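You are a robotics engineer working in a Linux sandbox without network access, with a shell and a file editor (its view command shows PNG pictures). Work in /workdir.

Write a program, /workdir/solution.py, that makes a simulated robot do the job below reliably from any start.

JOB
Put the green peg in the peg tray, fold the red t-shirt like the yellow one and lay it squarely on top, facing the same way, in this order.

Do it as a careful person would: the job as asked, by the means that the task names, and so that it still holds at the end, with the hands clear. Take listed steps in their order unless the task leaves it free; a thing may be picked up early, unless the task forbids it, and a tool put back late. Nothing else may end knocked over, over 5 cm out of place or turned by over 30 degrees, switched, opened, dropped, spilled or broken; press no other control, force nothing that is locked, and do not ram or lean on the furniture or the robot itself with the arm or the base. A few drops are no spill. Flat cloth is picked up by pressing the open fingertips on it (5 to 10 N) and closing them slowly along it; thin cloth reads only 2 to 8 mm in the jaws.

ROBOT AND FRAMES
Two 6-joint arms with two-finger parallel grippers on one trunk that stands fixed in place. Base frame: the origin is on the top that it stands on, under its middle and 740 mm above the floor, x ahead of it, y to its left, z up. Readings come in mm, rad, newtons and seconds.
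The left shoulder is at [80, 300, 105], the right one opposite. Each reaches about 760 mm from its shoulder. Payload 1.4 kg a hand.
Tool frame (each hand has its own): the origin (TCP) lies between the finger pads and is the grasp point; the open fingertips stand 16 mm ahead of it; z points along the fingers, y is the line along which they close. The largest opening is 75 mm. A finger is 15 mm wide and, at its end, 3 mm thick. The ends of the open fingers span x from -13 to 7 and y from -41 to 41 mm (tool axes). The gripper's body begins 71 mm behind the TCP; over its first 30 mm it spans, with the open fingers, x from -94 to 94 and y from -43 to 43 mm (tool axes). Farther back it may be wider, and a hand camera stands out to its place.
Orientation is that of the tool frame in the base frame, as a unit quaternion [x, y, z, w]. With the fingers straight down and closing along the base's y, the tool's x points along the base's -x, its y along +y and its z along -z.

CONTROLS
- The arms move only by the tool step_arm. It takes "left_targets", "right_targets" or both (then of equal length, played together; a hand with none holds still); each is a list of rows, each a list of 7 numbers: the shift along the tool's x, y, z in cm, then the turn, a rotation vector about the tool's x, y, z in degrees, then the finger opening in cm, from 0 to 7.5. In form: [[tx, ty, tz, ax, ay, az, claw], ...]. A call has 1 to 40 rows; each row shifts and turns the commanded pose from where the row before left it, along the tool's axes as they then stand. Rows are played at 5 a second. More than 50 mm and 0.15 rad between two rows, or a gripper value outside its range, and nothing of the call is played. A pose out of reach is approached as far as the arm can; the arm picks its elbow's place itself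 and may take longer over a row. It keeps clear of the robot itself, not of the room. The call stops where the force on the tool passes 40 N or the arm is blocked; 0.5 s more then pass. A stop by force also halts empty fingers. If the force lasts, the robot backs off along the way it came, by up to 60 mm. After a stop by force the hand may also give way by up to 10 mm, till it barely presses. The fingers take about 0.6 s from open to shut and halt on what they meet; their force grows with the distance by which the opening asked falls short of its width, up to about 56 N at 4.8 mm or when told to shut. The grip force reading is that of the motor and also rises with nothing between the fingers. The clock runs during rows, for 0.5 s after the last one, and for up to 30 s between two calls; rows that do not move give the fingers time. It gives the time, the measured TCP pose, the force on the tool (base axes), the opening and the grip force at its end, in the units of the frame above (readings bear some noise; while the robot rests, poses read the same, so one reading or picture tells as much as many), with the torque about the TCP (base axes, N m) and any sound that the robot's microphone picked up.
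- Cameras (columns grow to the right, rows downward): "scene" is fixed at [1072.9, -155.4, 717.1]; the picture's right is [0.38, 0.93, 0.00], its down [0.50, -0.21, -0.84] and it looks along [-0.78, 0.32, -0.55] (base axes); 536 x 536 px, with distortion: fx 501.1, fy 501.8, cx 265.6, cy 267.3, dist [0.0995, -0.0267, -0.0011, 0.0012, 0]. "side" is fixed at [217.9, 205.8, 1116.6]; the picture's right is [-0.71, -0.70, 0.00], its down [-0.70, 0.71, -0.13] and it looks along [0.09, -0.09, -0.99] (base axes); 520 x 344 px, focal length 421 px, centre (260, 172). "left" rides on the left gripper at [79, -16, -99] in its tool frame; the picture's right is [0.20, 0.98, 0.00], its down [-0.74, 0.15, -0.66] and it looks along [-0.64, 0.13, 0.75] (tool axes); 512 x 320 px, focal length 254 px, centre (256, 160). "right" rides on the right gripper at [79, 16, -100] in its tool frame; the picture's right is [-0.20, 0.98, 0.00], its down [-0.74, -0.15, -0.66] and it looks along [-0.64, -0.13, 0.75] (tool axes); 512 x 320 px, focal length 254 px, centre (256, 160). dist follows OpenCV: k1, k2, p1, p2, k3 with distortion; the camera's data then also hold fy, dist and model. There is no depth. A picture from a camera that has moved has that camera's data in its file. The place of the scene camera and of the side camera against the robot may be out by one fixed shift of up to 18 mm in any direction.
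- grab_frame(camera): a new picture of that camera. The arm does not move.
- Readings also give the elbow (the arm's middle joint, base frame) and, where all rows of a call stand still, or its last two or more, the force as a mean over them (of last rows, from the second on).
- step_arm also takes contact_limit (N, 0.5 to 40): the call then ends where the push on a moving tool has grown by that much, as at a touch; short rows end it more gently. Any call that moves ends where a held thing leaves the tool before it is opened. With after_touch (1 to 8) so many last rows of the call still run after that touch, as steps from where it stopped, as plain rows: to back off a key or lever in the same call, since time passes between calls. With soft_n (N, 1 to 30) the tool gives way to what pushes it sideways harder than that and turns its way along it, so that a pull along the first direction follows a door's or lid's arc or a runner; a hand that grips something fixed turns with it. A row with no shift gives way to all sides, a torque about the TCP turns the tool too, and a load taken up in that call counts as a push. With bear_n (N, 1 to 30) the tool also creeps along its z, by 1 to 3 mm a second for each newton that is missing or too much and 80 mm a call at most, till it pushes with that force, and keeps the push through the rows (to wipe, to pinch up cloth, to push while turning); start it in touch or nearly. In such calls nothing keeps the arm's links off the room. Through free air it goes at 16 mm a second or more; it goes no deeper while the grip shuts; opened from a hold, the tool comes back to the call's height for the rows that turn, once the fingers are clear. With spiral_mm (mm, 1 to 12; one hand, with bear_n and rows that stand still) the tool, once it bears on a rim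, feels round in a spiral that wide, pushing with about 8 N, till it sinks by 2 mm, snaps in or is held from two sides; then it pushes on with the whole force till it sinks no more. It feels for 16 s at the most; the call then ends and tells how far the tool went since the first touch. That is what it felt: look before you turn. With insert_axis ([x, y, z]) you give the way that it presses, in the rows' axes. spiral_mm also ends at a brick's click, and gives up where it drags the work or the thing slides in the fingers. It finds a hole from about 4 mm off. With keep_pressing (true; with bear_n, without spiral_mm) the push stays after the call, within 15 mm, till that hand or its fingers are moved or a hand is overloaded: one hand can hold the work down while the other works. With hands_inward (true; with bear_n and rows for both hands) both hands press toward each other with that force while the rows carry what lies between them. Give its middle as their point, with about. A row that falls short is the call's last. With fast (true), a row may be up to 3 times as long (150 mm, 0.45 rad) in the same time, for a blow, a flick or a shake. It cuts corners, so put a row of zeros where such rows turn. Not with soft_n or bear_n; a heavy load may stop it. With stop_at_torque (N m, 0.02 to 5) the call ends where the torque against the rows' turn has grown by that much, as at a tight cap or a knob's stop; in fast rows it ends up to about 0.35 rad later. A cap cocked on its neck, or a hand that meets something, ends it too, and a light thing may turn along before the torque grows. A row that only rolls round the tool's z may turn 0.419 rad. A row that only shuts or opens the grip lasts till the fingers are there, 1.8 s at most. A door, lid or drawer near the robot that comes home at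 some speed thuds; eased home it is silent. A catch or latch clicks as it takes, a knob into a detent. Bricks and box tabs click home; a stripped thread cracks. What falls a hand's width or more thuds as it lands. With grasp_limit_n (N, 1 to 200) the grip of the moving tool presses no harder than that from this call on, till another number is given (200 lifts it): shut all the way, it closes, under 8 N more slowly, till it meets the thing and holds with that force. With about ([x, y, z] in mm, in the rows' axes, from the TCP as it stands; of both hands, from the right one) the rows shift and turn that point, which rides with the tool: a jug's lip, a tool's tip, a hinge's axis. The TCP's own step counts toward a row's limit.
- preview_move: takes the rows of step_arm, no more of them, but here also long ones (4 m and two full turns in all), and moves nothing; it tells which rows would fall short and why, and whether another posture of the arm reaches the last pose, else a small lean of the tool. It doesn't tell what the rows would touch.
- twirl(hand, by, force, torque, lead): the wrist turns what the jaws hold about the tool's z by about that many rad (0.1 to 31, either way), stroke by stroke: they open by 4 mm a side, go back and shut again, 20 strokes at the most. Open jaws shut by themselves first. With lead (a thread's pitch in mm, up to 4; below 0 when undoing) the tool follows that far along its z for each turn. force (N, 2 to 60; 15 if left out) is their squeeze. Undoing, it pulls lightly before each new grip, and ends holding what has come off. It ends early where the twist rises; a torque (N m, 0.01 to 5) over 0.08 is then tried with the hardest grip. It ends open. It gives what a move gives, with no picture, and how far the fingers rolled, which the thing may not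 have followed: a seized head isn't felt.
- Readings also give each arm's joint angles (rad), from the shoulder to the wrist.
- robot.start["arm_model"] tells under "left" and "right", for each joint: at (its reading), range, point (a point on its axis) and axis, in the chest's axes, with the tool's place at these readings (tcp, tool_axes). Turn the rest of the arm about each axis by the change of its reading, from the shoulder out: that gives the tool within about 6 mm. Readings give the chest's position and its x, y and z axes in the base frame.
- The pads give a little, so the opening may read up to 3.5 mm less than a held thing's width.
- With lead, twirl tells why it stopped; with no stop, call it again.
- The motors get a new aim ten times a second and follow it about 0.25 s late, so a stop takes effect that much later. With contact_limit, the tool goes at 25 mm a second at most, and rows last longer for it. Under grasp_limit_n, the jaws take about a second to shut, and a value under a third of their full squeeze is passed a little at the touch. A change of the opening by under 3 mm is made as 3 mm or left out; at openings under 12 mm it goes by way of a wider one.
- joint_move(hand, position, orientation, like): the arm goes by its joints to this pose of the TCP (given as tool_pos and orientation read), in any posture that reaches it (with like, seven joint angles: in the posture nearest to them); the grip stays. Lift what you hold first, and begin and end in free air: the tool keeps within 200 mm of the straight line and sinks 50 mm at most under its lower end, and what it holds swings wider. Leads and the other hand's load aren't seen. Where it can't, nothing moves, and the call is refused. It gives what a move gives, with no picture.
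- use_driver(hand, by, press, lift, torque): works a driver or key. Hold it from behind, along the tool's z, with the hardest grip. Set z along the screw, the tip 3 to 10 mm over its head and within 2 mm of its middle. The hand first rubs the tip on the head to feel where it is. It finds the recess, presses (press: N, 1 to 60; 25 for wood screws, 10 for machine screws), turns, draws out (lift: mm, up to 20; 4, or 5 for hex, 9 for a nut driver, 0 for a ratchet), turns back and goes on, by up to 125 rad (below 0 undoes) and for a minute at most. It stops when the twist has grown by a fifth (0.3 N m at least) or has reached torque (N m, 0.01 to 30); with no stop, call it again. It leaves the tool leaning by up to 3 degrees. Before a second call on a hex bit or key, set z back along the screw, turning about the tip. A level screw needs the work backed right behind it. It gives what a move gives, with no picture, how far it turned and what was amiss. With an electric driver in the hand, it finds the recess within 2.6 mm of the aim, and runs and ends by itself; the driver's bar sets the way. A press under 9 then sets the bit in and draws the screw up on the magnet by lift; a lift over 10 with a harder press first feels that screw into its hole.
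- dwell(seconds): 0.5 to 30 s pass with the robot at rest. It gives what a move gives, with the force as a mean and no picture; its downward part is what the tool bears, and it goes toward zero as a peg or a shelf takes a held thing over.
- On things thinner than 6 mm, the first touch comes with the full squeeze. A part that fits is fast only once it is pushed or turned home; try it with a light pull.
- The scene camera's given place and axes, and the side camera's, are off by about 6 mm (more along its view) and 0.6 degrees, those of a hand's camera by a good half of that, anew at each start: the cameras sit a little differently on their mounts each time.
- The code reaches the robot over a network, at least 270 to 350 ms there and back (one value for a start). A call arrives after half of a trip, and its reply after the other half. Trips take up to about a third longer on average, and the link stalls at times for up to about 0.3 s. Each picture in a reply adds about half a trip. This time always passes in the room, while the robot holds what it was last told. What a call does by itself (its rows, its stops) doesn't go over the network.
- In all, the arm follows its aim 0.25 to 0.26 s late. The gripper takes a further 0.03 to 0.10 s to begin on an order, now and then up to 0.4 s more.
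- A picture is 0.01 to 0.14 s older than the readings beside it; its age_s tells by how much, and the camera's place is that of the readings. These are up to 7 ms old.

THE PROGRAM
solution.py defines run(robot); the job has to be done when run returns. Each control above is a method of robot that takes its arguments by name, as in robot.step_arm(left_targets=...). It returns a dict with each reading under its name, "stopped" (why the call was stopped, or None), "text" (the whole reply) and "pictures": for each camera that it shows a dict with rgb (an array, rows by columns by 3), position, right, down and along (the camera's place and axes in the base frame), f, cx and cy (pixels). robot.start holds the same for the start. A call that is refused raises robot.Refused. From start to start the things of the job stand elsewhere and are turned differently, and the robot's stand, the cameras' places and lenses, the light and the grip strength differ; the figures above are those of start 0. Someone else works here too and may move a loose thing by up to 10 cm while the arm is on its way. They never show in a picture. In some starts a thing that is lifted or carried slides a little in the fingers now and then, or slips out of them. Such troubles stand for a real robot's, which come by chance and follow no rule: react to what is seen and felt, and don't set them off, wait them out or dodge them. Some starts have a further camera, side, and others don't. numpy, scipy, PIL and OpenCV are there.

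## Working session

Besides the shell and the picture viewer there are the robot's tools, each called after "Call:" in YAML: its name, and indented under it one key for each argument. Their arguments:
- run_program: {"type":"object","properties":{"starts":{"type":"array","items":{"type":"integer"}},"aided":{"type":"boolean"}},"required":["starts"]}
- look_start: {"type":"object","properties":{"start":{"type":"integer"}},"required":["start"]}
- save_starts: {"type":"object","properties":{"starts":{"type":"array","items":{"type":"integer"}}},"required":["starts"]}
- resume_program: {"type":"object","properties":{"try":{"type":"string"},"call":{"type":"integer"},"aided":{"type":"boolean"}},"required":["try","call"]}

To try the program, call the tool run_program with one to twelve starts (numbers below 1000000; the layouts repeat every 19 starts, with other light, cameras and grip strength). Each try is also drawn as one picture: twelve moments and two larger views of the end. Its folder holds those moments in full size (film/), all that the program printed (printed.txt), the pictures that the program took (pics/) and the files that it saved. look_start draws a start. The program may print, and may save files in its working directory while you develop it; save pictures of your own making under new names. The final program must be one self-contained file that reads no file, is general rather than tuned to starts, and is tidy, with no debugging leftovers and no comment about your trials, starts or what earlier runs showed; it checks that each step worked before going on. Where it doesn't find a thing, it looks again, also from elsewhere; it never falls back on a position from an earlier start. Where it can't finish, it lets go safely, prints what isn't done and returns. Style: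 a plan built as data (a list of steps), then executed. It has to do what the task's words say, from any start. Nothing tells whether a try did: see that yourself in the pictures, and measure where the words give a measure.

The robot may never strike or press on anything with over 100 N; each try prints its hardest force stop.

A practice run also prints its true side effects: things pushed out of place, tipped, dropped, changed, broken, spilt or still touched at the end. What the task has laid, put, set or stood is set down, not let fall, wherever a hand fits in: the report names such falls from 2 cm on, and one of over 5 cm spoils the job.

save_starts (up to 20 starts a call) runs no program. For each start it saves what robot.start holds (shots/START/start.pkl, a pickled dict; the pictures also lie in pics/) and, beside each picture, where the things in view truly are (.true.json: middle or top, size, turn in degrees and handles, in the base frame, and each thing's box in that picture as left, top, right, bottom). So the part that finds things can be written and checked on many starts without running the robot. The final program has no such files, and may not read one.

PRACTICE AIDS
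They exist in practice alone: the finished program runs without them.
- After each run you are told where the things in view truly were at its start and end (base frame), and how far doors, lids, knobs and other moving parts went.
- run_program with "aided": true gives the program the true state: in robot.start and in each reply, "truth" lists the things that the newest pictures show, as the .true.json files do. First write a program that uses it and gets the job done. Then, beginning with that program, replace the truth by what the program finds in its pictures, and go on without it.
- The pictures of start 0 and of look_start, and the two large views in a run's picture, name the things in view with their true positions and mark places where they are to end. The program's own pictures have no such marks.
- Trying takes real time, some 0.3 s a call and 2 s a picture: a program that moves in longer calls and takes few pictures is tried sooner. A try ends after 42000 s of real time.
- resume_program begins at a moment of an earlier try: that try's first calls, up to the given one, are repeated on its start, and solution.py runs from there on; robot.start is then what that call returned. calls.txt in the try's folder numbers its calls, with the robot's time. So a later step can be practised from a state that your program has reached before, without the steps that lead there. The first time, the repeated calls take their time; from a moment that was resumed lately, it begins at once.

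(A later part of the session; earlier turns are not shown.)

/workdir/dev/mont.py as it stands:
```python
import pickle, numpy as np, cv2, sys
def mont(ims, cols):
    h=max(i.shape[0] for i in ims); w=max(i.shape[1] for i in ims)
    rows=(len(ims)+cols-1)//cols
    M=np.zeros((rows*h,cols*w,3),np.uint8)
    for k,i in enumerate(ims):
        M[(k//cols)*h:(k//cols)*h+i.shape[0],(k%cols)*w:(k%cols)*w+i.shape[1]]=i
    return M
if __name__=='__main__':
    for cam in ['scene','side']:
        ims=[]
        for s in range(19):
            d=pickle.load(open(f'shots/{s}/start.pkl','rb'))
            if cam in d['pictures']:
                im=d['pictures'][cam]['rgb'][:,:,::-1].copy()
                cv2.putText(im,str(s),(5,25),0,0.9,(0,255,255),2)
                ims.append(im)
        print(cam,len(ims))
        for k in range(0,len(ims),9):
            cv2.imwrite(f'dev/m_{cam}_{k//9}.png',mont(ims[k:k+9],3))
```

```bash
cd /workdir; cat src/5_job.py
```

```text
# ----------------------------------------------------------------------------------- the job

VAR = dict(bspan=290, twice=0, length=219, line=74, apex=157, high=168, skew=8, end=68, taut=8, inset=34, gap=5, lean=0.18, force=8, drift=6)

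PEG_LENGTH, PEG_TOP, TRAY_TOP, PILE_TOP, PACKET_TOP = 100.0, 16.0, 30.0, 42.0, 64.0
PILE_SIZE = (216.0, 176.0)
FOLDED = np.array([[-108, -88], [92, -88], [108, -48], [100, 0], [108, 48], [92, 88], [-108, 88]], float)

# How the spread t-shirt lies: its outline, the direction from hem to collar, the nearer neck point, and its length.
Lie = namedtuple("Lie", "outline up neck length")


def pair(middle, angle, span):
    return {"left": middle + toward(angle) * span / 2, "right": middle - toward(angle) * span / 2}


def lifting(pinches, top, turn):
    """Stations from the pinches up to the places top, rising first."""
    stations = []
    for part, rise in ((0.0, 0.2), (0.1, 0.45), (0.3, 0.75), (0.6, 0.97)):
        start = {hand: pinch.point for hand, pinch in pinches.items()}
        lines = [places["left"] - places["right"] for places in (start, top)]
        middle = sum((1 - part) * start[hand] + part * top[hand] for hand in HANDS) / 2
        span = length(lines[0] * FLAT) + (length(lines[1] * FLAT) - length(lines[0] * FLAT)) * part
        places = pair(middle * FLAT, bearing(lines[0]) + turn * (part + rise) / 2, span)
        stations.append(Station({hand: places[hand] + rise * top[hand][2] * UP for hand in HANDS}, turn * (part + rise) / 2))
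    return stations


class Job(Bench):
    """The steps of the job, each with the check that tells from the overview whether it is done."""

    def __init__(self, robot):
        super().__init__(robot)
        self.tray = self.pile = self.home = self.middle = None
        self.spreads, self.pile_moved, self.laid = 0, False, False

    # The peg

    def peg_in_tray(self):
        self.tray = self.find_box(TRAY_COLOURS, TRAY_TOP, ((125, 185), (65, 115)))
        self.find_pile()
        green = (GRID[self.map(["green"], PEG_TOP) > 0] - self.tray.centre) @ turned(self.tray.angle)
        return (np.abs(green[:, :2]) < np.divide(self.tray.size, 2)).all(1).sum() * CELL ** 2 > 500

    def take_peg(self):
        """Take the peg by its middle.  Returns the hand's miss there."""
        arms = self.arms
        peg = self.find_box(["green"], PEG_TOP - 4, ((75, 135), (8, 34)))
        posture, pinches = self.stance({"left": Pinch(peg.centre * FLAT + 4 * UP, left_of(toward(peg.angle)), 0)})
        arms.travel(arms.shifted(posture, 62 * UP + 14 * left_of(pinches["left"].closing)), 70)
        seen = peg._replace(size=(PEG_LENGTH, 18))
        for glance in range(3):
            last, seen = seen, self.find_again(self.grab("left"), ["green"], seen)
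            if glance and length(seen.centre - last.centre) < 9:
                break
            closing = left_of(toward(seen.angle))
            closing *= np.sign(closing @ pinches["left"].closing)
            posture = arms.through(posture, [{"left": gripping(seen.centre * FLAT + 4 * UP, closing)}])[0][0]
            self.settle(posture, 52)
        arms.move([Leg([arms.shifted(posture, 6 * UP)], 52, 14), Leg([posture], 52, 8), Leg([posture], 0)], grasp_limit_n=25)
        if not 11 < arms.opening("left") < 22:
            raise Setback("the peg is not between the fingers")
        self.taken = posture
        return np.clip((seen.centre - peg.centre) * FLAT, -25, 25)

    def put_peg(self):
        arms, miss = self.arms, self.take_peg()
        tray = self.tray._replace(centre=self.tray.centre + miss / 2)
        posture, pinches = self.stance({"left": Pinch(tray.centre * FLAT + 10 * UP, left_of(toward(tray.angle)), 0)})
        closing = pinches["left"].closing
        arms.travel(arms.shifted(posture, 95 * UP + 25 * left_of(closing) - 60 * closing), 0)
        if arms.opening("left") < 11:
            raise Setback("the peg slipped from the fingers")
        view = self.grab("left")
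        tray = self.find_again(view, TRAY_COLOURS[:2], tray)
        closing = left_of(toward(tray.angle)) * np.sign(left_of(toward(tray.angle)) @ closing)
        other = GRID[(view.map(["blue"], 18) > 0) & (np.linalg.norm(GRID - tray.centre * FLAT, axis=2) < 70)]
        aside = -13 * np.sign((other.mean(0) - tray.centre) @ closing) if len(other) > 30 else 0
        tip = arms.pose("left")[0]
        ahead = (GRID[view.map(["green"], tip[2] + 10) > 0] - tip) @ left_of(closing)
        slid = np.clip(np.percentile(ahead, 99.5) - PEG_LENGTH / 2, -30, 30) if len(ahead) > 20 else 0
        place = tray.centre * FLAT + aside * closing - slid * left_of(closing) + 10 * UP
        posture = arms.through(posture, [{"left": gripping(place, closing)}])[0][0]
        arms.move([Leg([arms.shifted(posture, 60 * UP)], 0, 25)])
        self.settle(arms.shifted(posture, 8 * UP), 0)
        arms.move([Leg([arms.shifted(posture, 6 * UP)], 0, 14), Leg([posture], 0, 8), Leg([posture], 27),
                   Leg([arms.shifted(posture, 50 * UP)], 27, 20)], grasp_limit_n=200)
        self.offset, self.taken = self.offset + np.clip(0.6 * miss + 0.4 * (tray.centre - self.tray.centre), -25, 25), None

    # The pile

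    def find_folded(self, colour, height):
        """The folded t-shirt of that colour, with its angle toward the collar."""
        field = self.map([colour], height)
        field[GRID[..., 1] > -20] = np.minimum(field[GRID[..., 1] > -20], 0)
        outlines = blobs(field, 6000)
        if not outlines or (field > 0).sum() * CELL ** 2 < 12000:
            raise Unseen("the pile is not in view")
        centre, angle = outlines[0].mean(0), math.pi / 2
        for step, reach in ((4, 70), (1, 8)):
            centre, angle, _ = fit_shape(field, FOLDED, centre, angle + np.radians(step * np.arange(-7, 8)), reach, 200)
        return Box(centre * FLAT + height * UP, angle, PILE_SIZE)

    def find_pile(self):
        self.pile = self.find_folded("red", PACKET_TOP) if self.laid else self.find_folded("yellow", PILE_TOP - 3)
        self.arms.boxes = [self.tray, self.pile]
        if not self.pile_moved:
            self.home = self.pile

    def room(self):
        """How far along the table is free up to the pile."""
        return (self.pile.centre + corners_of(self.pile.size) @ turned(self.pile.angle)[:, :2].T)[:, 0].min() - 5

    def touch(self, spot, force):
        """Set the left fingertips down on a spot with force.  Returns their posture and their line of closing."""
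        arms = self.arms
        posture, spots = self.stance({"left": spot})
        arms.travel(arms.shifted(posture, 45 * UP), spot.opening)
        arms.move([Leg([arms.shifted(posture, 14 * UP)], None, 16), Leg([posture], None, 7),
                   Leg([pressing(posture, force)], None, 9)])
        return posture, spots["left"].closing

    def draw_pile(self, goal):
        """Slide the pile to goal under the closed fingertips."""
        force = VAR["force"]
        arms, way, self.pile_moved = self.arms, unit((goal - self.pile.centre) * FLAT), True
        lead = 20 * way + 4 * left_of(way) + PILE_TOP * UP
        start, end = self.pile.centre * FLAT + lead, goal * FLAT + lead + 2.5 * force * way
        posture, closing = self.touch(Pinch(start, left_of(unit(((start + end) / 2 - FOOT["left"]) * FLAT)), 0), force)
        postures = arms.through(posture, [{"left": gripping(place, closing)} for place in np.linspace(start, end, 6)])[0]
        arms.move([Leg([pressing(one, force) for one in postures], 0, 14)], most=2 * WATCHED_ROWS)
        arms.move([Leg([arms.shifted(arms.posture(["left"]), 25 * UP)], 0, 14), Leg([arms.raised(postures[-1], 130)], 0)])

    def push_pile(self, rest):
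        """Push the pile on by its lowest t-shirt, keeping the open fingertips just clear of the table."""
        arms, way = self.arms, toward(np.clip(bearing(rest), -0.25, 0.25))
        arms.boxes, start, pointing = [self.tray], self.pile.centre * FLAT - 135 * way, -UP + VAR['lean'] * way
        posture, closing = self.touch(Pinch(start, left_of(way), 72, pointing=pointing), 4)
        level = aim = arms.pose("left")[0][2] + VAR["gap"]
        for ahead in np.linspace(0, rest @ way + 44, math.ceil(rest @ way / 42) + 2):
            posture = arms.through(posture, [{"left": gripping(start + ahead * way + aim * UP, closing, pointing)}])[0][0]
            arms.move([Leg([posture], 72, 14)])
            aim -= np.clip(0.9 * (arms.pose("left")[0][2] - level), -8, 8) * (ahead > 0)
        posture = arms.shifted(arms.posture(["left"]), 6 * UP - 28 * way)
        arms.move([Leg([posture], 72, 14), Leg([arms.raised(posture, 130)], 72)])

    def has_room(self):
        self.find_pile()
        return self.room() > 470

    def make_room(self):
        self.draw_pile(self.pile.centre + (530 - self.room()) * ALONG)

    def near_place(self):
        """Where both hands reach the pile, next to the t-shirt."""
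        return at(np.clip(np.percentile(self.cloth()[:, 0], 97) + 112, 395, 425), self.edge + 160)

    def pile_is_near(self):
        self.find_pile()
        return (np.abs(self.pile.centre - self.near_place())[:2] < (24, 30)).all()

    def fetch_pile(self):
        self.draw_pile(self.near_place())

    def pile_is_home(self):
        self.find_pile()
        rest = (self.home.centre - self.pile.centre) * FLAT
        return rest[0] < 25 and length(rest) < 45

    def return_pile(self):
        rest = (self.home.centre - self.pile.centre) * FLAT
        if not self.laid:
            self.draw_pile(self.home.centre)
        elif rest[0] > 10:
            self.push_pile(rest)

    # The t-shirt

    def heap_is_open(self):
        return cv2.contourArea(np.float32(self.cloth()[:, :2])) > 68000

    def open_heap(self):
        """Lift the heap by its far ends, let it hang past the table's edge and draw it back over that edge."""
        outline, edge = self.cloth(14), self.edge
        gaps = np.linalg.norm(outline[::2, None] - outline[::2], axis=2)
        ends = sorted(outline[::2][list(np.unravel_index(gaps.argmax(), gaps.shape))], key=lambda end: end @ at(1, 1))
        ends = [farthest(outline, end - other) for end, other in (ends, ends[::-1])]
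        line = unit(ends[1] - ends[0])
        pinches = {"right": Pinch(ends[0] + 15 * line + UP, line, 55), "left": Pinch(ends[1] - 19 * line + UP, left_of(line), 55)}
        span, middle, last = gaps.max() + 22, np.clip(self.room() - 280, 200, 230), min(edge + 305, -50)
        way = [(edge - 75, 315, 0), (edge - 75, 185, 0), (edge - 20, 75, 0), (edge + 80, 38, 0), (edge + 180, 36, 0.04),
               (last - 37, 30, 0.14), (last, 10, 0.2)]
        stations = [Station(pair(at(middle, inward, up), angle, span - 2 * index), angle - bearing(line))
                    for index, (inward, up, angle) in enumerate(way)]
        route = [Leg(lifting(pinches, stations[0].places, -bearing(line)) + stations, 0)]
        self.take(pinches, route, 14)
        self.lead(route)
        self.release(stations[-1], 50)

    def lie(self):
        outline = self.cloth()
        corner = farthest(outline, at(-1, -0.8))
        seam, along_seam = line_through(stretch(outline, corner, -40, -190))
        hem, along_hem = line_through(stretch(outline, corner, 40, 190))
        up = unit(along_seam - left_of(along_hem))
        neck = farthest(outline[np.abs((outline - seam) @ left_of(up) - 110) < 40], up)
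        return Lie(outline, up, neck, abs((neck - hem) @ left_of(along_hem)))

    def lies_spread(self):
        return self.spreads > VAR["twice"] and self.lie().length > (372 if self.spreads < 3 else 335)

    def spread(self):
        """Hang the t-shirt from a hem corner and the sleeve on its side, and draw it face up over the table's edge."""
        outline, edge = self.cloth(), self.edge
        sleeve = farthest(outline[outline[:, 0] > outline[:, 0].mean()], at(0.5, 1))
        hem = farthest(outline, at(-1, 0.9)) if self.spreads else farthest(outline[outline[:, 1] < edge + 180], at(1, -0.35))
        line = unit(sleeve - hem)
        if hem[1] < edge + 10:
            hem = hem + line * (edge + 10 - hem[1]) / line[1]
        inside = left_of(line) * np.sign(left_of(line) @ (outline.mean(0) - hem))
        pinches = {"right": Pinch(hem + 20 * inside + 28 * line + 3 * UP, line, 46, 23 * line),
                   "left": Pinch(sleeve + 20 * inward_at(outline, sleeve) + 2 * UP, left_of(line), 46)}
        span = max(length(pinches["right"].point + 23 * line - pinches["left"].point) - 5, VAR["bspan"] * (self.spreads >= VAR["twice"]))
        rise, last, start = 50, min(edge + 305, -45), np.clip(self.room() - 420, 100, 130)
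        way = [(edge - 70, 310, 0, rise), (edge - 70, 180, 0, rise), (edge - 25, 70, 0.45 * rise, 0.8 * rise),
               (edge + 70, 38, 0.85 * rise, 0.45 * rise), (edge + 190, 36, rise, 15), (last - 35, 30, rise, 5), (last, 10, rise, 0)]
        stations = []
        for inward, up, ahead, above in way:
            ahead = min(ahead, 0.5 * (start + span - 245) - 72 - inward)
            along = math.sqrt(span ** 2 - ahead ** 2 - above ** 2)
            stations.append(Station({"right": at(start, inward, up), "left": at(start + along, inward + ahead, up + above)},
                                    math.atan2(ahead, along) - bearing(line)))
        route = [Leg(lifting(pinches, stations[0].places, -bearing(line)) + stations, 0)]
        self.take(pinches, route)
        self.spreads += 1
        self.lead(route)
        self.release(stations[-1], 46)

    def lies_halved(self):
        return self.middle is not None and 190 < np.ptp(np.percentile(self.cloth(8)[:, 0], (2, 98))) < 285

    def fold_in_half(self):
        """Lift the t-shirt by the line across its middle and lay it down with the hem half underneath."""
        if self.middle is not None and not self.lies_spread():
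            raise Setback("the t-shirt lies neither spread nor halved")
        (outline, up, neck, _), edge = self.lie(), self.edge
        across, middle = left_of(up), neck - VAR["length"] * up
        right, left = (crossing(outline, middle, side * across) - 22 * side * across for side in (-1, 1))
        right += across * max(0, edge + 26 - right[1])
        left = right + across * min(np.clip((neck - right) @ across - 178 - edge, 185, 250), length(left - right))
        pinches = {"left": Pinch(left + 3 * UP, up, 42), "right": Pinch(right + 3 * UP, up, 42)}
        span, start = length(left - right) + 2, (left + right) / 2
        end = at(100, min(-104 - span / 2, edge + 165))
        top = end + 210 * ALONG
        lift = [Station(pair((1 - part) * start + part * top + height * UP, bearing(across) - part * bearing(up), span),
                        -part * bearing(up), hinge=across) for part, height in ((0, 50), (0.05, 120), (0.3, 200), (0.7, 250), (1, 245))]
        way = [(215, 212, 0.24), (185, 190, 0.48), (135, 152, 0.6), (75, 100, 0.6), (28, 45, 0.6), (0, 20, 0.6)]
        laying = [Station(pair(end + ahead * ALONG + height * UP, math.pi / 2, span), -bearing(up), -UP + lean * ALONG, across)
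                  for ahead, height, lean in way]
        self.take(pinches, [Leg(lift + laying, 0)])
        self.middle = end + 100 * ALONG + ((neck - start) @ across + 48) * INWARD
        self.lead([Leg(lift, 0, 40)])
        self.lead([Leg(laying, 0, 32)])
        self.release(laying[-1], 30, -26 * ALONG)

    def misses_at_pile(self, ending, collar):
        """Hover in the ending posture and find from the pile's nearest edges how far each hand misses there."""
        arms, pile, outward, misses = self.arms, self.pile, -left_of(collar), {}
        arms.travel(arms.shifted(ending, 32 * UP - 22 * collar), 0)
        corner = pile.centre + (pile.size[1] * outward - pile.size[0] * collar) / 2
        for hand, joints in ending.items():
            view, spot = self.grab(hand), corner + collar * np.clip((pose_of(hand, joints)[0] - corner) @ collar, 50, 150)
            misses[hand] = outward * view.rim("yellow", pile.centre[2], spot, outward)
            if hand == "right":
                misses[hand] -= collar * view.rim("yellow", pile.centre[2], corner + misses[hand] - 36 * outward, -collar)
        arms.park()
        return misses

    def lies_on_pile(self):
        if not self.laid:
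            return False
        local = (self.cloth(PACKET_TOP) - self.pile.centre) @ turned(self.pile.angle)
        ends = np.percentile(local[:, :2], (4, 96), axis=0) * [[-1], [1]]
        return np.abs(ends - np.divide(self.pile.size, 2)).max() < 25

    def lay_on_pile(self):
        """Lift the halved t-shirt by one side fold.  Draw its other side onto the pile and lay the middle back over it."""
        if self.laid or not self.lies_halved():
            raise Setback("the t-shirt lies neither halved on the table nor squarely on the pile")
        outline, pile = self.cloth(8), self.pile
        fold, side = line_through(stretch(outline, crossing(outline, self.middle, -ALONG), -100, 60))
        up = -left_of(side)
        expected = self.middle + (VAR["length"] - (self.middle - fold) @ up) * up + 8 * UP
        neck, clarity = self.views[0].collar(expected, up, 36)
        neck = neck if clarity > 0.2 else expected
        foot, span = fold + side * ((neck - fold) @ side - VAR["line"]) + 17 * up, 141
        pinches = {"right": Pinch(foot + 4 * UP, side, 50), "left": Pinch(foot + span * up + 4 * UP, side, 50)}
        collar, turn = toward(pile.angle), pile.angle - bearing(up)
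        across, start = left_of(collar), foot + span / 2 * up
        taut = span + VAR["taut"]
        centre = pile.centre * FLAT + collar * (taut / 2 + VAR["inset"] - pile.size[0] / 2 - ((neck - fold) @ up - 218) / 2)

        def station(beyond, height, lead=0.0):
            places = pair(centre + beyond * across + (PILE_TOP + height) * UP + lead * VAR["drift"] * collar, pile.angle, taut)
            places["right"] += lead * VAR["skew"] * (across + UP)
            return Station(places, turn, hinge=up)

        apex, high = VAR["apex"], VAR["high"]
        inward = [station(*one) for one in ((-95, 330), (-50, 290), (25, 225, 0.5), (85, 212, 1), (apex - 13, high + 22, 1), (apex, high, 1))]
        outward = [station(*one) for one in ((apex - 51, high - 5, 1), (apex - 115, 103, 0.7), (4, 54, 0.3), (-42, 42), (-VAR["end"], 24))]
        top = sum(inward[0].places.values()) / 2
        lift = [Station(pair((1 - part) * start + part * top * FLAT + back * side + rise * top[2] * UP, bearing(up) + swing * turn, span + 4),
                        swing * turn, hinge=up)
                for part, back, rise, swing in ((0, 5, 0.15, 0), (0, 25, 0.4, 0), (0.1, 60, 0.7, 0.05), (0.4, 50, 0.95, 0.35), (0.7, 25, 1, 0.7))]
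        stations = lift + inward + outward
        posture, self.pinches = self.stance(pinches, [Leg(stations, 0)])
        goals = [{hand: goal_at(one, hand, pinch, 0) for hand, pinch in self.pinches.items()} for one in stations]
        there = self.misses_at_pile(self.arms.through(posture, goals)[0][-1], collar)

        view = self.line_up(posture, 6, {"left": 50 * side + 18 * up + 22 * UP})["left"]
        seen, clarity = view.collar(neck + self.misses["left"], up, 30)
        if clarity > 0.25:
            off = side * ((seen - neck - self.misses["left"]) @ side)
            self.misses = {"left": self.misses["left"] + off, "right": self.misses["right"] + off / 2}
        self.pinch(posture)
        self.lead([Leg(lift[:3], 0, 40)])
        self.misses = there
        self.lead([Leg(lift[3:] + inward[:1], 0, 40)])
        self.lead([Leg(inward[1:], 0, 30)])
        self.lead([Leg(outward, 0, 28)])
        self.laid = True
        self.release(outward[-1], 32, -26 * across)


# ---------------------------------------------------------------------------------- the plan

# A step: what it achieves, how, how to tell that it is done, and the earlier step without which it is left out.
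Step = namedtuple("Step", "words act done needs", defaults=(None,))
TRIES = 5

PLAN = [
    Step("put the green peg in the tray", Job.put_peg, Job.peg_in_tray),
    Step("make room for the red t-shirt", Job.make_room, Job.has_room),
    Step("open the heap", Job.open_heap, Job.heap_is_open),
    Step("spread the t-shirt face up", Job.spread, Job.lies_spread, Job.open_heap),
    Step("fold it in half", Job.fold_in_half, Job.lies_halved, Job.spread),
    Step("bring the pile within reach of both hands", Job.fetch_pile, Job.pile_is_near, Job.fold_in_half),
    Step("fold its sides and lay it squarely on the pile", Job.lay_on_pile, Job.lies_on_pile, Job.fetch_pile),
    Step("put the pile back in its place", Job.return_pile, Job.pile_is_home),
]


def work_at(job, step):
    """Work at a step until it is seen to be done.  Returns what stood in its way, or None."""
    trouble, fresh = None, bool(job.views)
    for tries_left in range(TRIES, -1, -1):
        try:
            if trouble:
                job.let_go()
            if trouble or not fresh:
                job.look(isinstance(trouble, Unseen))
            trouble, fresh = None, False
            if step.done(job):
                return None
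            if tries_left:
                step.act(job)
        except (Setback, ValueError, IndexError, AttributeError, cv2.error) as error:
            trouble = error
    return trouble or "it did not come out right"


def execute(job):
    undone = {}
    for step in PLAN:
        trouble = "an earlier step failed" if step.needs in undone else work_at(job, step)
        if trouble:
            undone[step.act] = "Not done: %s (%s)." % (step.words, trouble)
    print("\n".join(undone.values()) or "Done.")
```

```bash
cd /workdir; cat src/dbg.py src/mk.sh dev/r17.py dev/r19.py dev/t17.py dev/last.py dev/rep.py dev/fin.py; ls runs | tail -30; ls runs/019_start0 runs/019_start0/pics | head -80
```

```text
# ======================= development only =======================
import builtins, time, traceback, pickle
np.set_printoptions(precision=1, suppress=True, linewidth=200)
def log(*a):
    with open('log.txt', 'a') as f: builtins.print(*a, file=f)
PEGS=[(252,-82),(206,-194),(263,-172),(315,-24),(235,-58),(181,-95),(191,-144),(225,153),(117,15),(317,-69),(196,-209),(171,18),(165,81),(273,-64),(156,-32),(247,-120),(233,-151),(59,-107),(191,6)]
DBG = dict(tag='', t0=time.time(), truth={}, n=0)
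def layout(robot):
    if 'truth' not in robot.start: return 0
    p = [t for t in robot.start['truth'] if t['name'] == 'green peg'][0]['centre']
    return int(np.argmin([math.hypot(p[0] - a, p[1] - b) for a, b in PEGS]))
def wrap(cls, name, after=None, before=None):
    inner = getattr(cls, name)
    def outer(self, *a, **k):
        if before: before(self, *a, **k)
        r = None
        try:
            r = inner(self, *a, **k); return r
        finally:
            if after: after(self, r, *a, **k)
    setattr(cls, name, outer)
def after_play(s, r, paths, **k):
    r = s.reading; DBG['n'] += 1
    extra = [l[:200] for l in r['text'].split('\n') if l and not l.startswith(('left_', 'right_', 'chest', 'clock', 'left joints', 'right joints'))]
    log(f"[{r['clock']:.1f}s real {time.time()-DBG['t0']:.0f}] {DBG['tag']} rows {len(next(iter(paths.values())))}", (r['stopped'] or '')[:150], extra or '')
def after_move(s, r, legs, **k):
    for h, q in legs[-1].postures[-1].items():
        p, R = s.pose(h); p1, R1 = pose_of(h, q)
        log('    ', h, 'at', p, 'err', p - p1, 'jerr', np.degrees(joints_for(h, p, R) - q), 'tilt', round(math.degrees(math.acos(min(1, -R[2, 2])))), 'open', s.opening(h), 'F', np.array(s.reading[h + '_wrist_force']))
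wrap(Arms, 'play', after_play); wrap(Arms, 'move', after_move)
def tt(p): return (TO_TABLE @ p).round().astype(int).tolist()
def grab(self, camera):
    shift = self.offset * (camera == self.fixed[0])
    r = self.robot.grab_frame(camera=camera); DBG['n'] += 1
    for t in r.get('truth', []):
        if 'centre' in t: DBG['truth'][t['name']] = t
    t = DBG['truth'].get('red t-shirt')
    if t and camera == self.fixed[0]:
        log('   truth', [tt(p) for p in t['own_corners']], 'neck', tt(t['neck']), 'open', t['lies_open'], 'top', t['top_z'])
    with open('snaps.txt', 'a') as f: builtins.print(repr((DBG['tag'], (camera,), DBG['truth'])), file=f)
    with open('states.pkl', 'ab') as f: pickle.dump((DBG['tag'], camera, DBG['n'], {k: v for k, v in self.arms.reading.items() if k != 'pictures'}, shift, self.whites, self.edge), f)
    view = View(camera, r['pictures'][camera], self.arms, self.whites[camera], shift); self.whites[camera] = view.white
    return view
Bench.grab = grab
wrap(Bench, 'miss', lambda s, r, hand, view, point, *a: log('   miss', hand, point, '->', r))
wrap(Bench, 'find_box', lambda s, r, c, *a: log('   box', c, r))
wrap(Bench, 'find_again', lambda s, r, v, c, box, *a: log('   again', c, r and (r.centre - box.centre, round(math.degrees(r.angle - box.angle)))))
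wrap(Bench, 'look', lambda s, r, *a: s.grab('scene') if DBG['tag'] in DBG.get('scene', ()) else None)
wrap(Bench, 'pinch', lambda s, r, *a: log('   pinched', [s.arms.opening(h) for h in s.pinches]), lambda s, *a: log('   pinch', {h: (p.point, round(math.degrees(bearing(p.closing)))) for h, p in s.pinches.items()}, 'misses', s.misses))
wrap(Job, 'find_pile', lambda s, r: s.pile and log('   pile', s.pile.centre, round(math.degrees(s.pile.angle)), 'true', [(tt(DBG['truth'][n]['centre']), DBG['truth'][n]['yaw'] + 45) for n in ('folded yellow t-shirt', 'folded blue t-shirt') if n in DBG['truth']]))
wrap(View, 'collar', lambda s, r, near, *a: log('   collar', near, '->', r))
wrap(Job, 'lie', lambda s, r: r and log('   lie', round(r.length), round(math.degrees(bearing(r.up))), r.neck))
wrap(Job, 'misses_at_pile', lambda s, r, *a: log('   there', r))
def before_release(s, *a):
    if DBG['tag'] == 'lay_on_pile':
        F = turned(s.pile.angle - math.pi / 2)
        log('   RELEASE', {h: ((s.arms.pose(h)[0] - s.misses[h] - s.pile.centre * FLAT) @ F).round().tolist() for h in HANDS}, [s.arms.opening(h) for h in HANDS])
wrap(Bench, 'release', None, before_release)
wrap(View, 'rim', lambda s, r, *a: log('   rim', r))
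def logged(step):
    def guard(f, what):
        def inner(job):
            DBG['tag'] = step.act.__name__
            if what == 'act': log('==', DBG['tag'], 'call', DBG['n'])
            try: r = f(job)
            except Setback as e: log('   SETBACK', what, e); raise
            except Exception: log('   SETBACK', traceback.format_exc()); raise
            if what == 'done': log('   done?', DBG['tag'], r)
            return r
        return inner
    return guard(step.act, 'act'), guard(step.done, 'done')
_new = {step.act: logged(step) for step in PLAN}
PLAN = [Step(s.words, *_new[s.act], s.needs and _new[s.needs][0]) for s in PLAN]
DBG['tag'] = 'put_peg'
def after_through(s, r, posture, stations, idle=None):
    if idle is not None: return
    for q, st in zip(r[0], stations):
        for h in q:
            e = length(pose_of(h, q[h])[0] - st[h].tip)
            if e > 2: log('   SHORT', DBG['tag'], h, st[h].tip, round(e))
    ws = [(q['left'], st['left'].wishes[3]) for q, st in zip(r[0], stations) if 'left' in st and len(st['left'].wishes) > 3]
    if ws: log('   hinge off/tilt', [(round(math.degrees(math.acos(min(1, pose_of('left', q)[1] @ w[0] @ w[1])))), round(math.degrees(math.acos(-pose_of('left', q)[1][2, 2])))) for q, w in ws])
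def after_stance(s, r, pinches, *a):
    for h, q in r[0].items():
        R = pose_of(h, q)[1]; tilt = math.degrees(math.acos(min(1, -R[2, 2]))); off = math.degrees(math.acos(min(1, R[:, 1] @ r[1][h].closing))); slant = math.degrees(math.asin(R[2, 1]))
        if tilt > 30 or off > 10 or abs(slant) > 2: log('   STANCE', DBG['tag'], h, pinches[h].point, 'tilt', round(tilt), 'off', round(off), 'slant', round(slant, 1))
wrap(Arms, 'through', after_through); wrap(Bench, 'stance', after_stance)
#!/bin/sh
cd /workdir; cat src/[0-9]_*.py "$@" > solution.py
def run(robot):
    n=layout(robot)
    VAR.update({0:dict(bspan=285),1:dict(bspan=305),2:dict(bspan=295,twice=1)}[n%3])
    DBG['scene']=('lay_on_pile','return_pile')
    log('VARIANT',n,VAR); execute(Job(robot))
def slabs(job, what):
    for cam in ('side', 'scene'):
        r = job.robot.grab_frame(camera=cam)
        T = {t['name']: t for t in r['truth'] if 'centre' in t}
        if 'folded yellow t-shirt' in T and 'folded blue t-shirt' in T: break
    p, R = job.arms.pose('left')
    log('SLAB', what, [(n[7:-8], tt(T[n]['centre']), T[n]['yaw'] + 45) for n in ('folded yellow t-shirt', 'folded blue t-shirt') if n in T], 'tip', p, 'line', round(math.degrees(bearing(R[:, 1])) % 180), 'tilt', round(math.degrees(math.acos(-R[2, 2]))), 'F', np.array(job.arms.reading['left_wrist_force']))
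def run(robot):
    n = layout(robot); job = Job(robot); job.look()
    try: job.peg_in_tray()
    except Setback: job.look(True); job.peg_in_tray()
    outline = job.cloth(14); c = outline.mean(0); arms = job.arms
    spot = farthest(outline, at(1, -0.2)); spot = spot + 30 * unit(c - spot)
    pin = {'left': Pinch(spot + UP, ALONG, 55)}
    route = [Leg([Station({'left': spot + 60 * UP}), Station({'left': at(200, -250, 120)}), Station({'left': at(60, -260, 80)}), Station({'left': at(20, -260, 30)})], 0)]
    job.take(pin, route, 14); job.lead(route); job.release(route[0].postures[-1], 50)
    variants = [dict(lean=0.18, gap=5, force=8), dict(lean=0.0, gap=5, force=12), dict(lean=0.18, gap=1, force=12), dict(lean=0.32, gap=3, force=16)]
    state = dict(on=False, k=0)
    def watch(s, r, legs, **k):
        if state['on'] and len(legs) == 1:
            state['k'] += 1
            if state['k'] % 2: slabs(job, 'pushing')
    wrap(Arms, 'move', watch)
    home = job.home
    for k in range(4):
        VAR.update(variants[(k + n) % 4]); log('CYCLE', (k + n) % 4, variants[(k + n) % 4])
        try:
            job.look(); slabs(job, 'before')
            try: job.find_pile()
            except Setback: job.look(True); job.find_pile()
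            job.draw_pile(at(412, job.edge + 160)); job.look(); slabs(job, 'fetched'); job.find_pile()
            state.update(on=True, k=0)
            job.push_pile((home.centre - job.pile.centre) * FLAT); state['on'] = False
            arms.park(); slabs(job, 'pushed')
        except Setback as e:
            log('SETBACK', e); state['on'] = False; job.let_go()
"""pile test logs"""
import sys,re,glob,ast
run=sys.argv[1]; verbose=[a for a in sys.argv[2:]]
rows=[]
for d in sorted(glob.glob(f'/workdir/runs/{run}_start*'),key=lambda d:int(d.split('start')[1])):
    s=d.split('start')[1]; cyc=None
    for l in open(d+'/log.txt'):
        if l.startswith('CYCLE'): cyc=dict(s=s,v=int(l.split()[1]),push=[],sb=''); rows.append(cyc)
        elif l.startswith('SETBACK') and cyc: cyc['sb']=l[:70].strip()
        elif l.startswith('SLAB'):
            m=re.match(r'SLAB (\w+) (\[.*\]) tip \[(.*?)\] line (\d+) tilt (\d+) F \[(.*?)\]',l); T={n:(*c[:2],round(a)) for n,c,a in ast.literal_eval(m[2])}
            x=(T.get('yellow'),T.get('blue'),[round(float(a)) for a in m[3].split()],int(m[4]),int(m[5]),[round(float(a)) for a in m[6].split()])
            if m[1]=='pushing': cyc['push'].append(x)
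            else: cyc[m[1]]=x
def rel(x): return '(%4d %4d %3d|%s)'%(*x[0],'%+4d %+4d %+3d'%tuple(a-b for a,b in zip(x[0],x[1])) if x[1] else '      ?      ') if x and x[0] else ' '*28
for c in sorted(rows,key=lambda c:c['v']):
    if verbose and c['s'] not in verbose: continue
    print('v',c['v'],'s%3s'%c['s'],rel(c.get('before')),rel(c.get('fetched')),rel(c.get('pushed')),' '.join('%d/%d/%d'%(p[2][2],p[4],p[5][2]) for p in c['push'][:-1]),c['sb'])
    if verbose:
        for p in c['push']: print('        ',rel(p),p[2:])
"""python3 dev/last.py RUN tag,tag starts [kw]: last side map of each tag, one row a start"""
import sys,glob,cv2,numpy as np
sys.path.insert(0,'/workdir/dev')
from show import *
run,tags=sys.argv[1:3]; rest=sys.argv[3:]; only=[a for a in rest if a.isdigit()]; kw=dict(res=2.0,u0=-40,u1=580,v0=-420,v1=80); kw.update((a.split('=')[0],float(a.split('=')[1])) for a in rest if '=' in a); cols=int(kw.pop('cols',0)); ims=[]; tags=tags.split(',')
for d in sorted(glob.glob(f'/workdir/runs/{run}_start*'),key=lambda d:int(d.split('start')[1].split('_')[0])):
    s=d.split('start')[1]
    if only and s not in only: continue
    sn=snaps(d)
    for tag in tags:
        hit=[x for x in sn if x[0]==tag and 'side' in x[1]]
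        if hit:
            im,px=uvmap(load(hit[-1][1]['side']),**kw); t=hit[-1][2].get('red t-shirt')
            if t:
                for k,p in enumerate(t['own_corners']+[t['neck']]): cv2.putText(im,'0123n'[k],tuple(np.add(px(p@U,p@V),(-4,4)).tolist()),0,0.4,(0,255,0),1)
            cv2.putText(im,s+' '+tag,(5,15),0,0.5,(0,255,255),1); ims.append(im)
        elif len(tags)>1 and ims: ims.append(np.zeros_like(ims[-1]))
cv2.imwrite('/workdir/dev/o.png',mont(ims,cols or (len(tags) if len(tags)>2 else 4)))
"""rebuild the Views of a run: states(run,start) -> [(tag,cam,n,reading,picture,shift,whites,edge,truth)]"""
import sys,pickle,glob,numpy as np,cv2,math
sys.path.insert(0,'/workdir/dev')
from vt import S,R,paint
from show import snaps,load
from mont import mont
def states(run,s):
    d=f'/workdir/runs/{run}_start{s}'; out=[]; f=open(d+'/states.pkl','rb')
    for tag,got,truth in snaps(d):
        try: t,cam,n,reading,shift,whites,edge=pickle.load(f)[:7]
        except EOFError: break
        out.append(dict(tag=t,cam=cam,n=n,reading=reading,pic=load(got[cam]),shift=shift,whites=whites,edge=edge,truth=truth,file=got[cam]))
    return out
def view(x,own=False): return S.View(x['cam'],x['pic'],S.Arms(R(x['reading'])),x['whites'][x['cam']],x['shift'])
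"""python3 dev/fin.py RUN: packet against the pile, after laying and at the end"""
import sys; sys.path.insert(0,'/workdir/dev')
from rep import *
run=sys.argv[1]; only=sys.argv[2:]; ims=[]
for d in sorted(glob.glob(f'/workdir/runs/{run}_start*'),key=lambda d:int(d.split('start')[1])):
    s=d.split('start')[1]
    if only and s not in only: continue
    st=states(run,s); side=[x for x in st if x['cam']=='side']
    names=[x['tag'] for x in side]
    if 'lay_on_pile' not in names: continue
    lay=[x for x in side if x['tag']=='lay_on_pile'][-1]; end=side[-1]; sc=[x for x in st if x['cam']=='scene' and x['tag']=='lay_on_pile']
    line=f'{s:>4}'
    for x in (lay,end):
        T=x['truth']; r=T['red t-shirt']; c=S.TO_TABLE@r['centre']; cs=np.array([S.TO_TABLE@p for p in r['corners']])
        Vv,Uu=np.meshgrid(np.arange(c[1]+160,c[1]-160,-1.),np.arange(c[0]-150,c[0]+150,1.),indexing='ij'); v=view(x)
        im=cv2.remap(v.picture['rgb'][:,:,::-1].copy(),v.pixels(np.dstack([Uu,Vv,0*Uu+55])),None,cv2.INTER_CUBIC); im=np.uint8(np.clip(im*(170/max(1,np.percentile(im,80))),0,255))
        px=lambda p:(int(p[0]-c[0]+150),int(c[1]+160-p[1]))
        if x is lay:
            cl=c
            y=T['folded yellow t-shirt']; yc=S.TO_TABLE@y['centre']; a=math.radians(y['yaw']+45); up=S.toward(a); rt=-S.left_of(up)
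            cv2.polylines(im,[np.array([px(p) for p in cs])],True,(0,255,0),1)
            cv2.polylines(im,[np.array([px(yc+p[0]*up+p[1]*rt) for p in S.corners_of((216,176))])],True,(0,255,255),1)
            q=[((p-yc)@rt,(p-yc)@up) for p in cs]; q.sort(key=lambda p:math.atan2(p[1],p[0])); n=S.TO_TABLE@r['neck']-yc
            line+=' LL LR UR UL '+' '.join('(%+4.0f %+4.0f)'%p for p in q)+' neck (%+4.0f %+4.0f z%2.0f) mid (%+3.0f %+3.0f) top %d yaw %d'%(n@rt,n@up,r['neck'][2],(c-yc)@rt,(c-yc)@up,r['top_z'],y['yaw']+45)
        cv2.putText(im,s,(5,15),0,0.5,(0,255,255),1); ims.append(im)
    if sc:
        x=sc[-1]; v=view(x); p=v.pixels(cl[None])[0]; im=cv2.getRectSubPix(v.picture['rgb'][:,:,::-1].copy(),(225,240),tuple(map(float,p))); im=cv2.resize(im,(300,320),interpolation=cv2.INTER_CUBIC)
        ims.append(np.uint8(np.clip(im*(170/np.percentile(im,80)),0,255)))
    else: ims.append(ims[-1]*0)
    print(line)
cv2.imwrite('/workdir/dev/o.png',mont(ims,6))
016_start63
016_start64
016_start66
016_start67
016_start68
016_start71
018_start76
018_start77
018_start78
018_start79
018_start80
018_start84
018_start88
018_start89
018_start90
018_start91
018_start92
018_start93
019_start0
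019_start11
019_start12
019_start13
019_start14
019_start2
019_start3
019_start4
019_start5
019_start7
019_start8
019_start9
runs/019_start0:
calls.txt
film
film.png
log.txt
pics
printed.txt
snaps.txt
solution.py
states.pkl

runs/019_start0/pics:
000_left.json
000_left.png
000_right.json
000_right.png
000_scene.json
000_scene.png
000_side.json
000_side.png
002_side.json
002_side.png
005_left.json
005_left.png
013_side.json
013_side.png
014_side.json
014_side.png
015_scene.json
015_scene.png
023_side.json
023_side.png
024_side.json
024_side.png
025_scene.json
025_scene.png
030_side.json
030_side.png
034_side.json
034_side.png
038_side.json
038_side.png
041_side.json
041_side.png
047_side.json
047_side.png
048_scene.json
048_scene.png
049_side.json
049_side.png
050_side.json
050_side.png
051_scene.json
051_scene.png
059_side.json
059_side.png
060_side.json
060_side.png
061_scene.json
061_scene.png
066_side.json
066_side.png
069_side.json
069_side.png
073_side.json
073_side.png
076_side.json
076_side.png
082_side.json
082_side.png
083_scene.json
083_scene.png
084_side.json
084_side.png
085_side.json
085_side.png
086_scene.json
086_scene.png
094_side.json
094_side.png
```

```bash
cd /workdir; grep -E "^CYCLE|^SLAB|pile|SETBACK" runs/019_start0/log.txt | cut -c1-190 | head -70; ls runs/019_start0/pics | grep -c png; cat dev/show.py | head -50
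```

```text
   pile [ 644. -208.   39.] 93 true []
CYCLE 0 {'lean': 0.18, 'gap': 5, 'force': 8}
SLAB before [] tip [478.6 305.7 242.6] line 121 tilt 47 F [0.3 0.6 3.3]
   pile [ 644. -208.   39.] 93 true [([635, -222, 31], 91.0), ([632, -223, 10], 88.0)]
SLAB fetched [] tip [478.1 304.2 241.9] line 121 tilt 47 F [ 1.6 -0.6  4.1]
   pile [ 422. -214.   39.] 104 true [([635, -222, 31], 91.0), ([632, -223, 10], 88.0)]
SLAB pushing [('yellow', [415, -226, 31], 103.0), ('blue', [406, -226, 10], 100.0)] tip [ 289.4 -213.     3.8] line 92 tilt 11 F [-1.4  2.1 -2.7]
SLAB pushing [('yellow', [467, -231, 31], 93.0), ('blue', [465, -233, 10], 90.0)] tip [ 362.4 -210.9    3.6] line 91 tilt 11 F [ 0.6 -1.4 -2.8]
SLAB pushing [('yellow', [535, -231, 31], 91.0), ('blue', [535, -234, 10], 88.0)] tip [ 436.4 -221.6   14.2] line 91 tilt 11 F [-7.5  0.3  3.6]
SLAB pushing [('yellow', [612, -244, 31], 86.0), ('blue', [608, -246, 10], 83.0)] tip [ 510.5 -227.6   14.6] line 92 tilt 14 F [-8.8 -0.5  5.4]
SLAB pushed [] tip [479.1 304.  239.3] line 121 tilt 47 F [1.4 1.1 4.6]
CYCLE 1 {'lean': 0.0, 'gap': 5, 'force': 12}
SLAB before [] tip [479.1 304.  239.3] line 121 tilt 47 F [1.4 1.1 4.6]
   pile [ 666. -238.   39.] 86 true [([635, -222, 31], 91.0), ([632, -223, 10], 88.0)]
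SLAB fetched [] tip [479.  301.2 239.6] line 121 tilt 47 F [ 0.6 -0.3  2.8]
   pile [ 410. -216.   39.] 93 true [([635, -222, 31], 91.0), ([632, -223, 10], 88.0)]
SLAB pushing [('yellow', [402, -228, 31], 92.0), ('blue', [387, -232, 10], 88.0)] tip [ 278.1 -218.8    5.4] line 92 tilt 1 F [-1.4  2.2 -2.3]
SLAB pushing [('yellow', [457, -234, 30], 91.0), ('blue', [438, -235, 10], 89.0)] tip [ 342.2 -224.4   12.2] line 91 tilt 2 F [-6.9 -0.5  3.4]
SLAB pushing [('yellow', [528, -239, 31], 90.0), ('blue', [508, -239, 10], 89.0)] tip [ 410.3 -228.2   12.4] line 92 tilt 5 F [-10.8  -3.3   8.2]
SLAB pushing [('yellow', [593, -243, 31], 87.0), ('blue', [573, -241, 10], 87.0)] tip [ 478.7 -226.4   12.2] line 91 tilt 6 F [-11.7  -4.6  10.1]
SLAB pushed [] tip [477.  301.9 237.1] line 121 tilt 47 F [ 1.3 -0.5  2.3]
CYCLE 2 {'lean': 0.18, 'gap': 1, 'force': 12}
SLAB before [] tip [477.  301.9 237.1] line 121 tilt 47 F [ 1.3 -0.5  2.3]
   pile [ 620. -224.   39.] 90 true [([635, -222, 31], 91.0), ([632, -223, 10], 88.0)]
SLAB fetched [] tip [478.2 302.7 236.2] line 121 tilt 47 F [0.8 1.1 3.9]
   pile [ 412. -216.   39.] 93 true [([635, -222, 31], 91.0), ([632, -223, 10], 88.0)]
SLAB pushing [('yellow', [404, -226, 31], 91.0), ('blue', [383, -223, 10], 91.0)] tip [ 279.1 -219.4    4.8] line 92 tilt 11 F [-4.5  5.2 -1.1]
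SLAB pushing [('yellow', [475, -228, 31], 92.0), ('blue', [455, -225, 10], 91.0)] tip [ 354.8 -222.9    2.4] line 92 tilt 10 F [ 3.1 -2.4  1.9]
SLAB pushing [('yellow', [547, -224, 31], 92.0), ('blue', [527, -221, 10], 91.0)] tip [ 427.9 -220.8   -0.5] line 92 tilt 9 F [-7.4  1.7  1.9]
SLAB pushing [('yellow', [631, -215, 31], 94.0), ('blue', [611, -212, 10], 93.0)] tip [ 512.6 -209.8    1.4] line 94 tilt 11 F [-7.9  1.5  0.2]
SLAB pushed [] tip [479.5 301.6 234.7] line 121 tilt 46 F [2.  1.3 4. ]
CYCLE 3 {'lean': 0.32, 'gap': 3, 'force': 16}
SLAB before [] tip [479.5 301.6 234.7] line 121 tilt 46 F [2.  1.3 4. ]
   pile [ 680. -198.   39.] 98 true [([635, -222, 31], 91.0), ([632, -223, 10], 88.0)]
SLAB fetched [] tip [477.1 300.6 236.6] line 121 tilt 46 F [0.6 0.2 3.2]
   pile [ 398. -220.   39.] 102 true [([635, -222, 31], 91.0), ([632, -223, 10], 88.0)]
SLAB pushing [('yellow', [389, -232, 31], 101.0), ('blue', [368, -232, 10], 100.0)] tip [ 264.1 -226.4   17.3] line 93 tilt 18 F [-3.2  5.5 -0.8]
SLAB pushing [('yellow', [438, -245, 31], 92.0), ('blue', [412, -240, 10], 93.0)] tip [ 337.2 -226.5   20.1] line 92 tilt 18 F [-0.6 -9.3 10.3]
SLAB pushing [('yellow', [511, -256, 31], 87.0), ('blue', [480, -251, 10], 87.0)] tip [ 409.9 -227.6   19.7] line 91 tilt 18 F [-6.7 -9.3 18.8]
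SLAB pushing [('yellow', [610, -275, 31], 79.0), ('blue', [561, -261, 10], 77.0)] tip [ 508.8 -230.3   20.5] line 92 tilt 21 F [-9.6 -3.7 12.6]
SLAB pushed [] tip [479.1 300.1 233.8] line 120 tilt 46 F [2.1 1.2 3.3]
54
"""python3 dev/show.py RUN cam tag[,tag..] [raw] [starts..]: ortho maps in table axes (right=-U.. up=-V) of tagged snaps"""
import cv2,sys,glob,json,numpy as np,os
sys.path.insert(0,'/workdir/dev')
from mont import mont
from ortho import project
U=np.array([1,1,0])/2**.5; V=np.array([-1,1,0])/2**.5
def load(f):
    c=json.load(open(f[:-4]+'.json')); c['rgb']=cv2.imread(f)[:,:,::-1].copy(); return c
def snaps(d):
    """[(tag, {cam: file}, truth)]"""
    fs=sorted(f for f in glob.glob(f'{d}/pics/*.png') if not os.path.basename(f).startswith('000_') and os.path.exists(f[:-4]+'.json')); out=[]
    if not os.path.exists(f'{d}/snaps.txt'): return out
    for l in open(f'{d}/snaps.txt'):
        tag,cams,truth=eval(l); got={}
        for c in cams:
            if fs: got[c]=fs.pop(0); assert c in got[c],(c,got[c])
        out.append((tag,got,truth))
    return out
def uvmap(c,z=3,res=1.6,u0=-80,u1=560,v0=-460,v1=60):
    Vv,Uu=np.meshgrid(np.arange(v1,v0,-res),np.arange(u0,u1,res),indexing='ij')
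    P=Uu[...,None]*U+Vv[...,None]*V+[0,0,z]
    uv=np.nan_to_num(project(c,P),nan=-9).astype(np.float32)
    im=cv2.remap(c['rgb'],uv[...,0]-0.5,uv[...,1]-0.5,cv2.INTER_LINEAR)[:,:,::-1].copy()
    px=lambda u,v:(int((u-u0)/res),int((v1-v)/res))
    for u in range(-100,900,100):
        for v in range(-400,200,100): cv2.circle(im,px(u,v),1 if u and v else 2,(255,255,0),-1)
    return im,px
if __name__=='__main__':
    run,cam,tags=sys.argv[1:4]; rest=sys.argv[4:]; raw='raw' in rest; only=[a for a in rest if a.isdigit()]; kw=dict((a.split('=')[0],float(a.split('=')[1])) for a in rest if '=' in a); cols=int(kw.pop('cols',0)); sc=kw.pop('sc',0.7)
    ims=[]
    for d in sorted(glob.glob(f'/workdir/runs/{run}_start*'),key=lambda d:int(d.split('start')[1].split('_')[0])):
        s=d.split('start')[1]
        if only and s not in only: continue
        for tag,got,truth in snaps(d):
            if tag in tags.split(',') and cam in got:
                c=load(got[cam])
                if raw: im=cv2.resize(c['rgb'][:,:,::-1],None,fx=sc,fy=sc,interpolation=cv2.INTER_AREA if sc<1 else cv2.INTER_CUBIC)
                else:
                    im,px=uvmap(c,**kw); t=truth.get('red t-shirt')
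                    if t:
                        for k,p in enumerate(t['own_corners']+[t['neck']]): cv2.putText(im,'0123n'[k],tuple(np.add(px(p@U,p@V),(-4,4)).tolist()),0,0.4,(0,255,0),1)
                cv2.putText(im,s+' '+tag,(5,20),0,0.7,(0,255,255),2); ims.append(im)
    cv2.imwrite('/workdir/dev/o.png',mont(ims,cols or (3 if len(ims)<10 else 4)))
```

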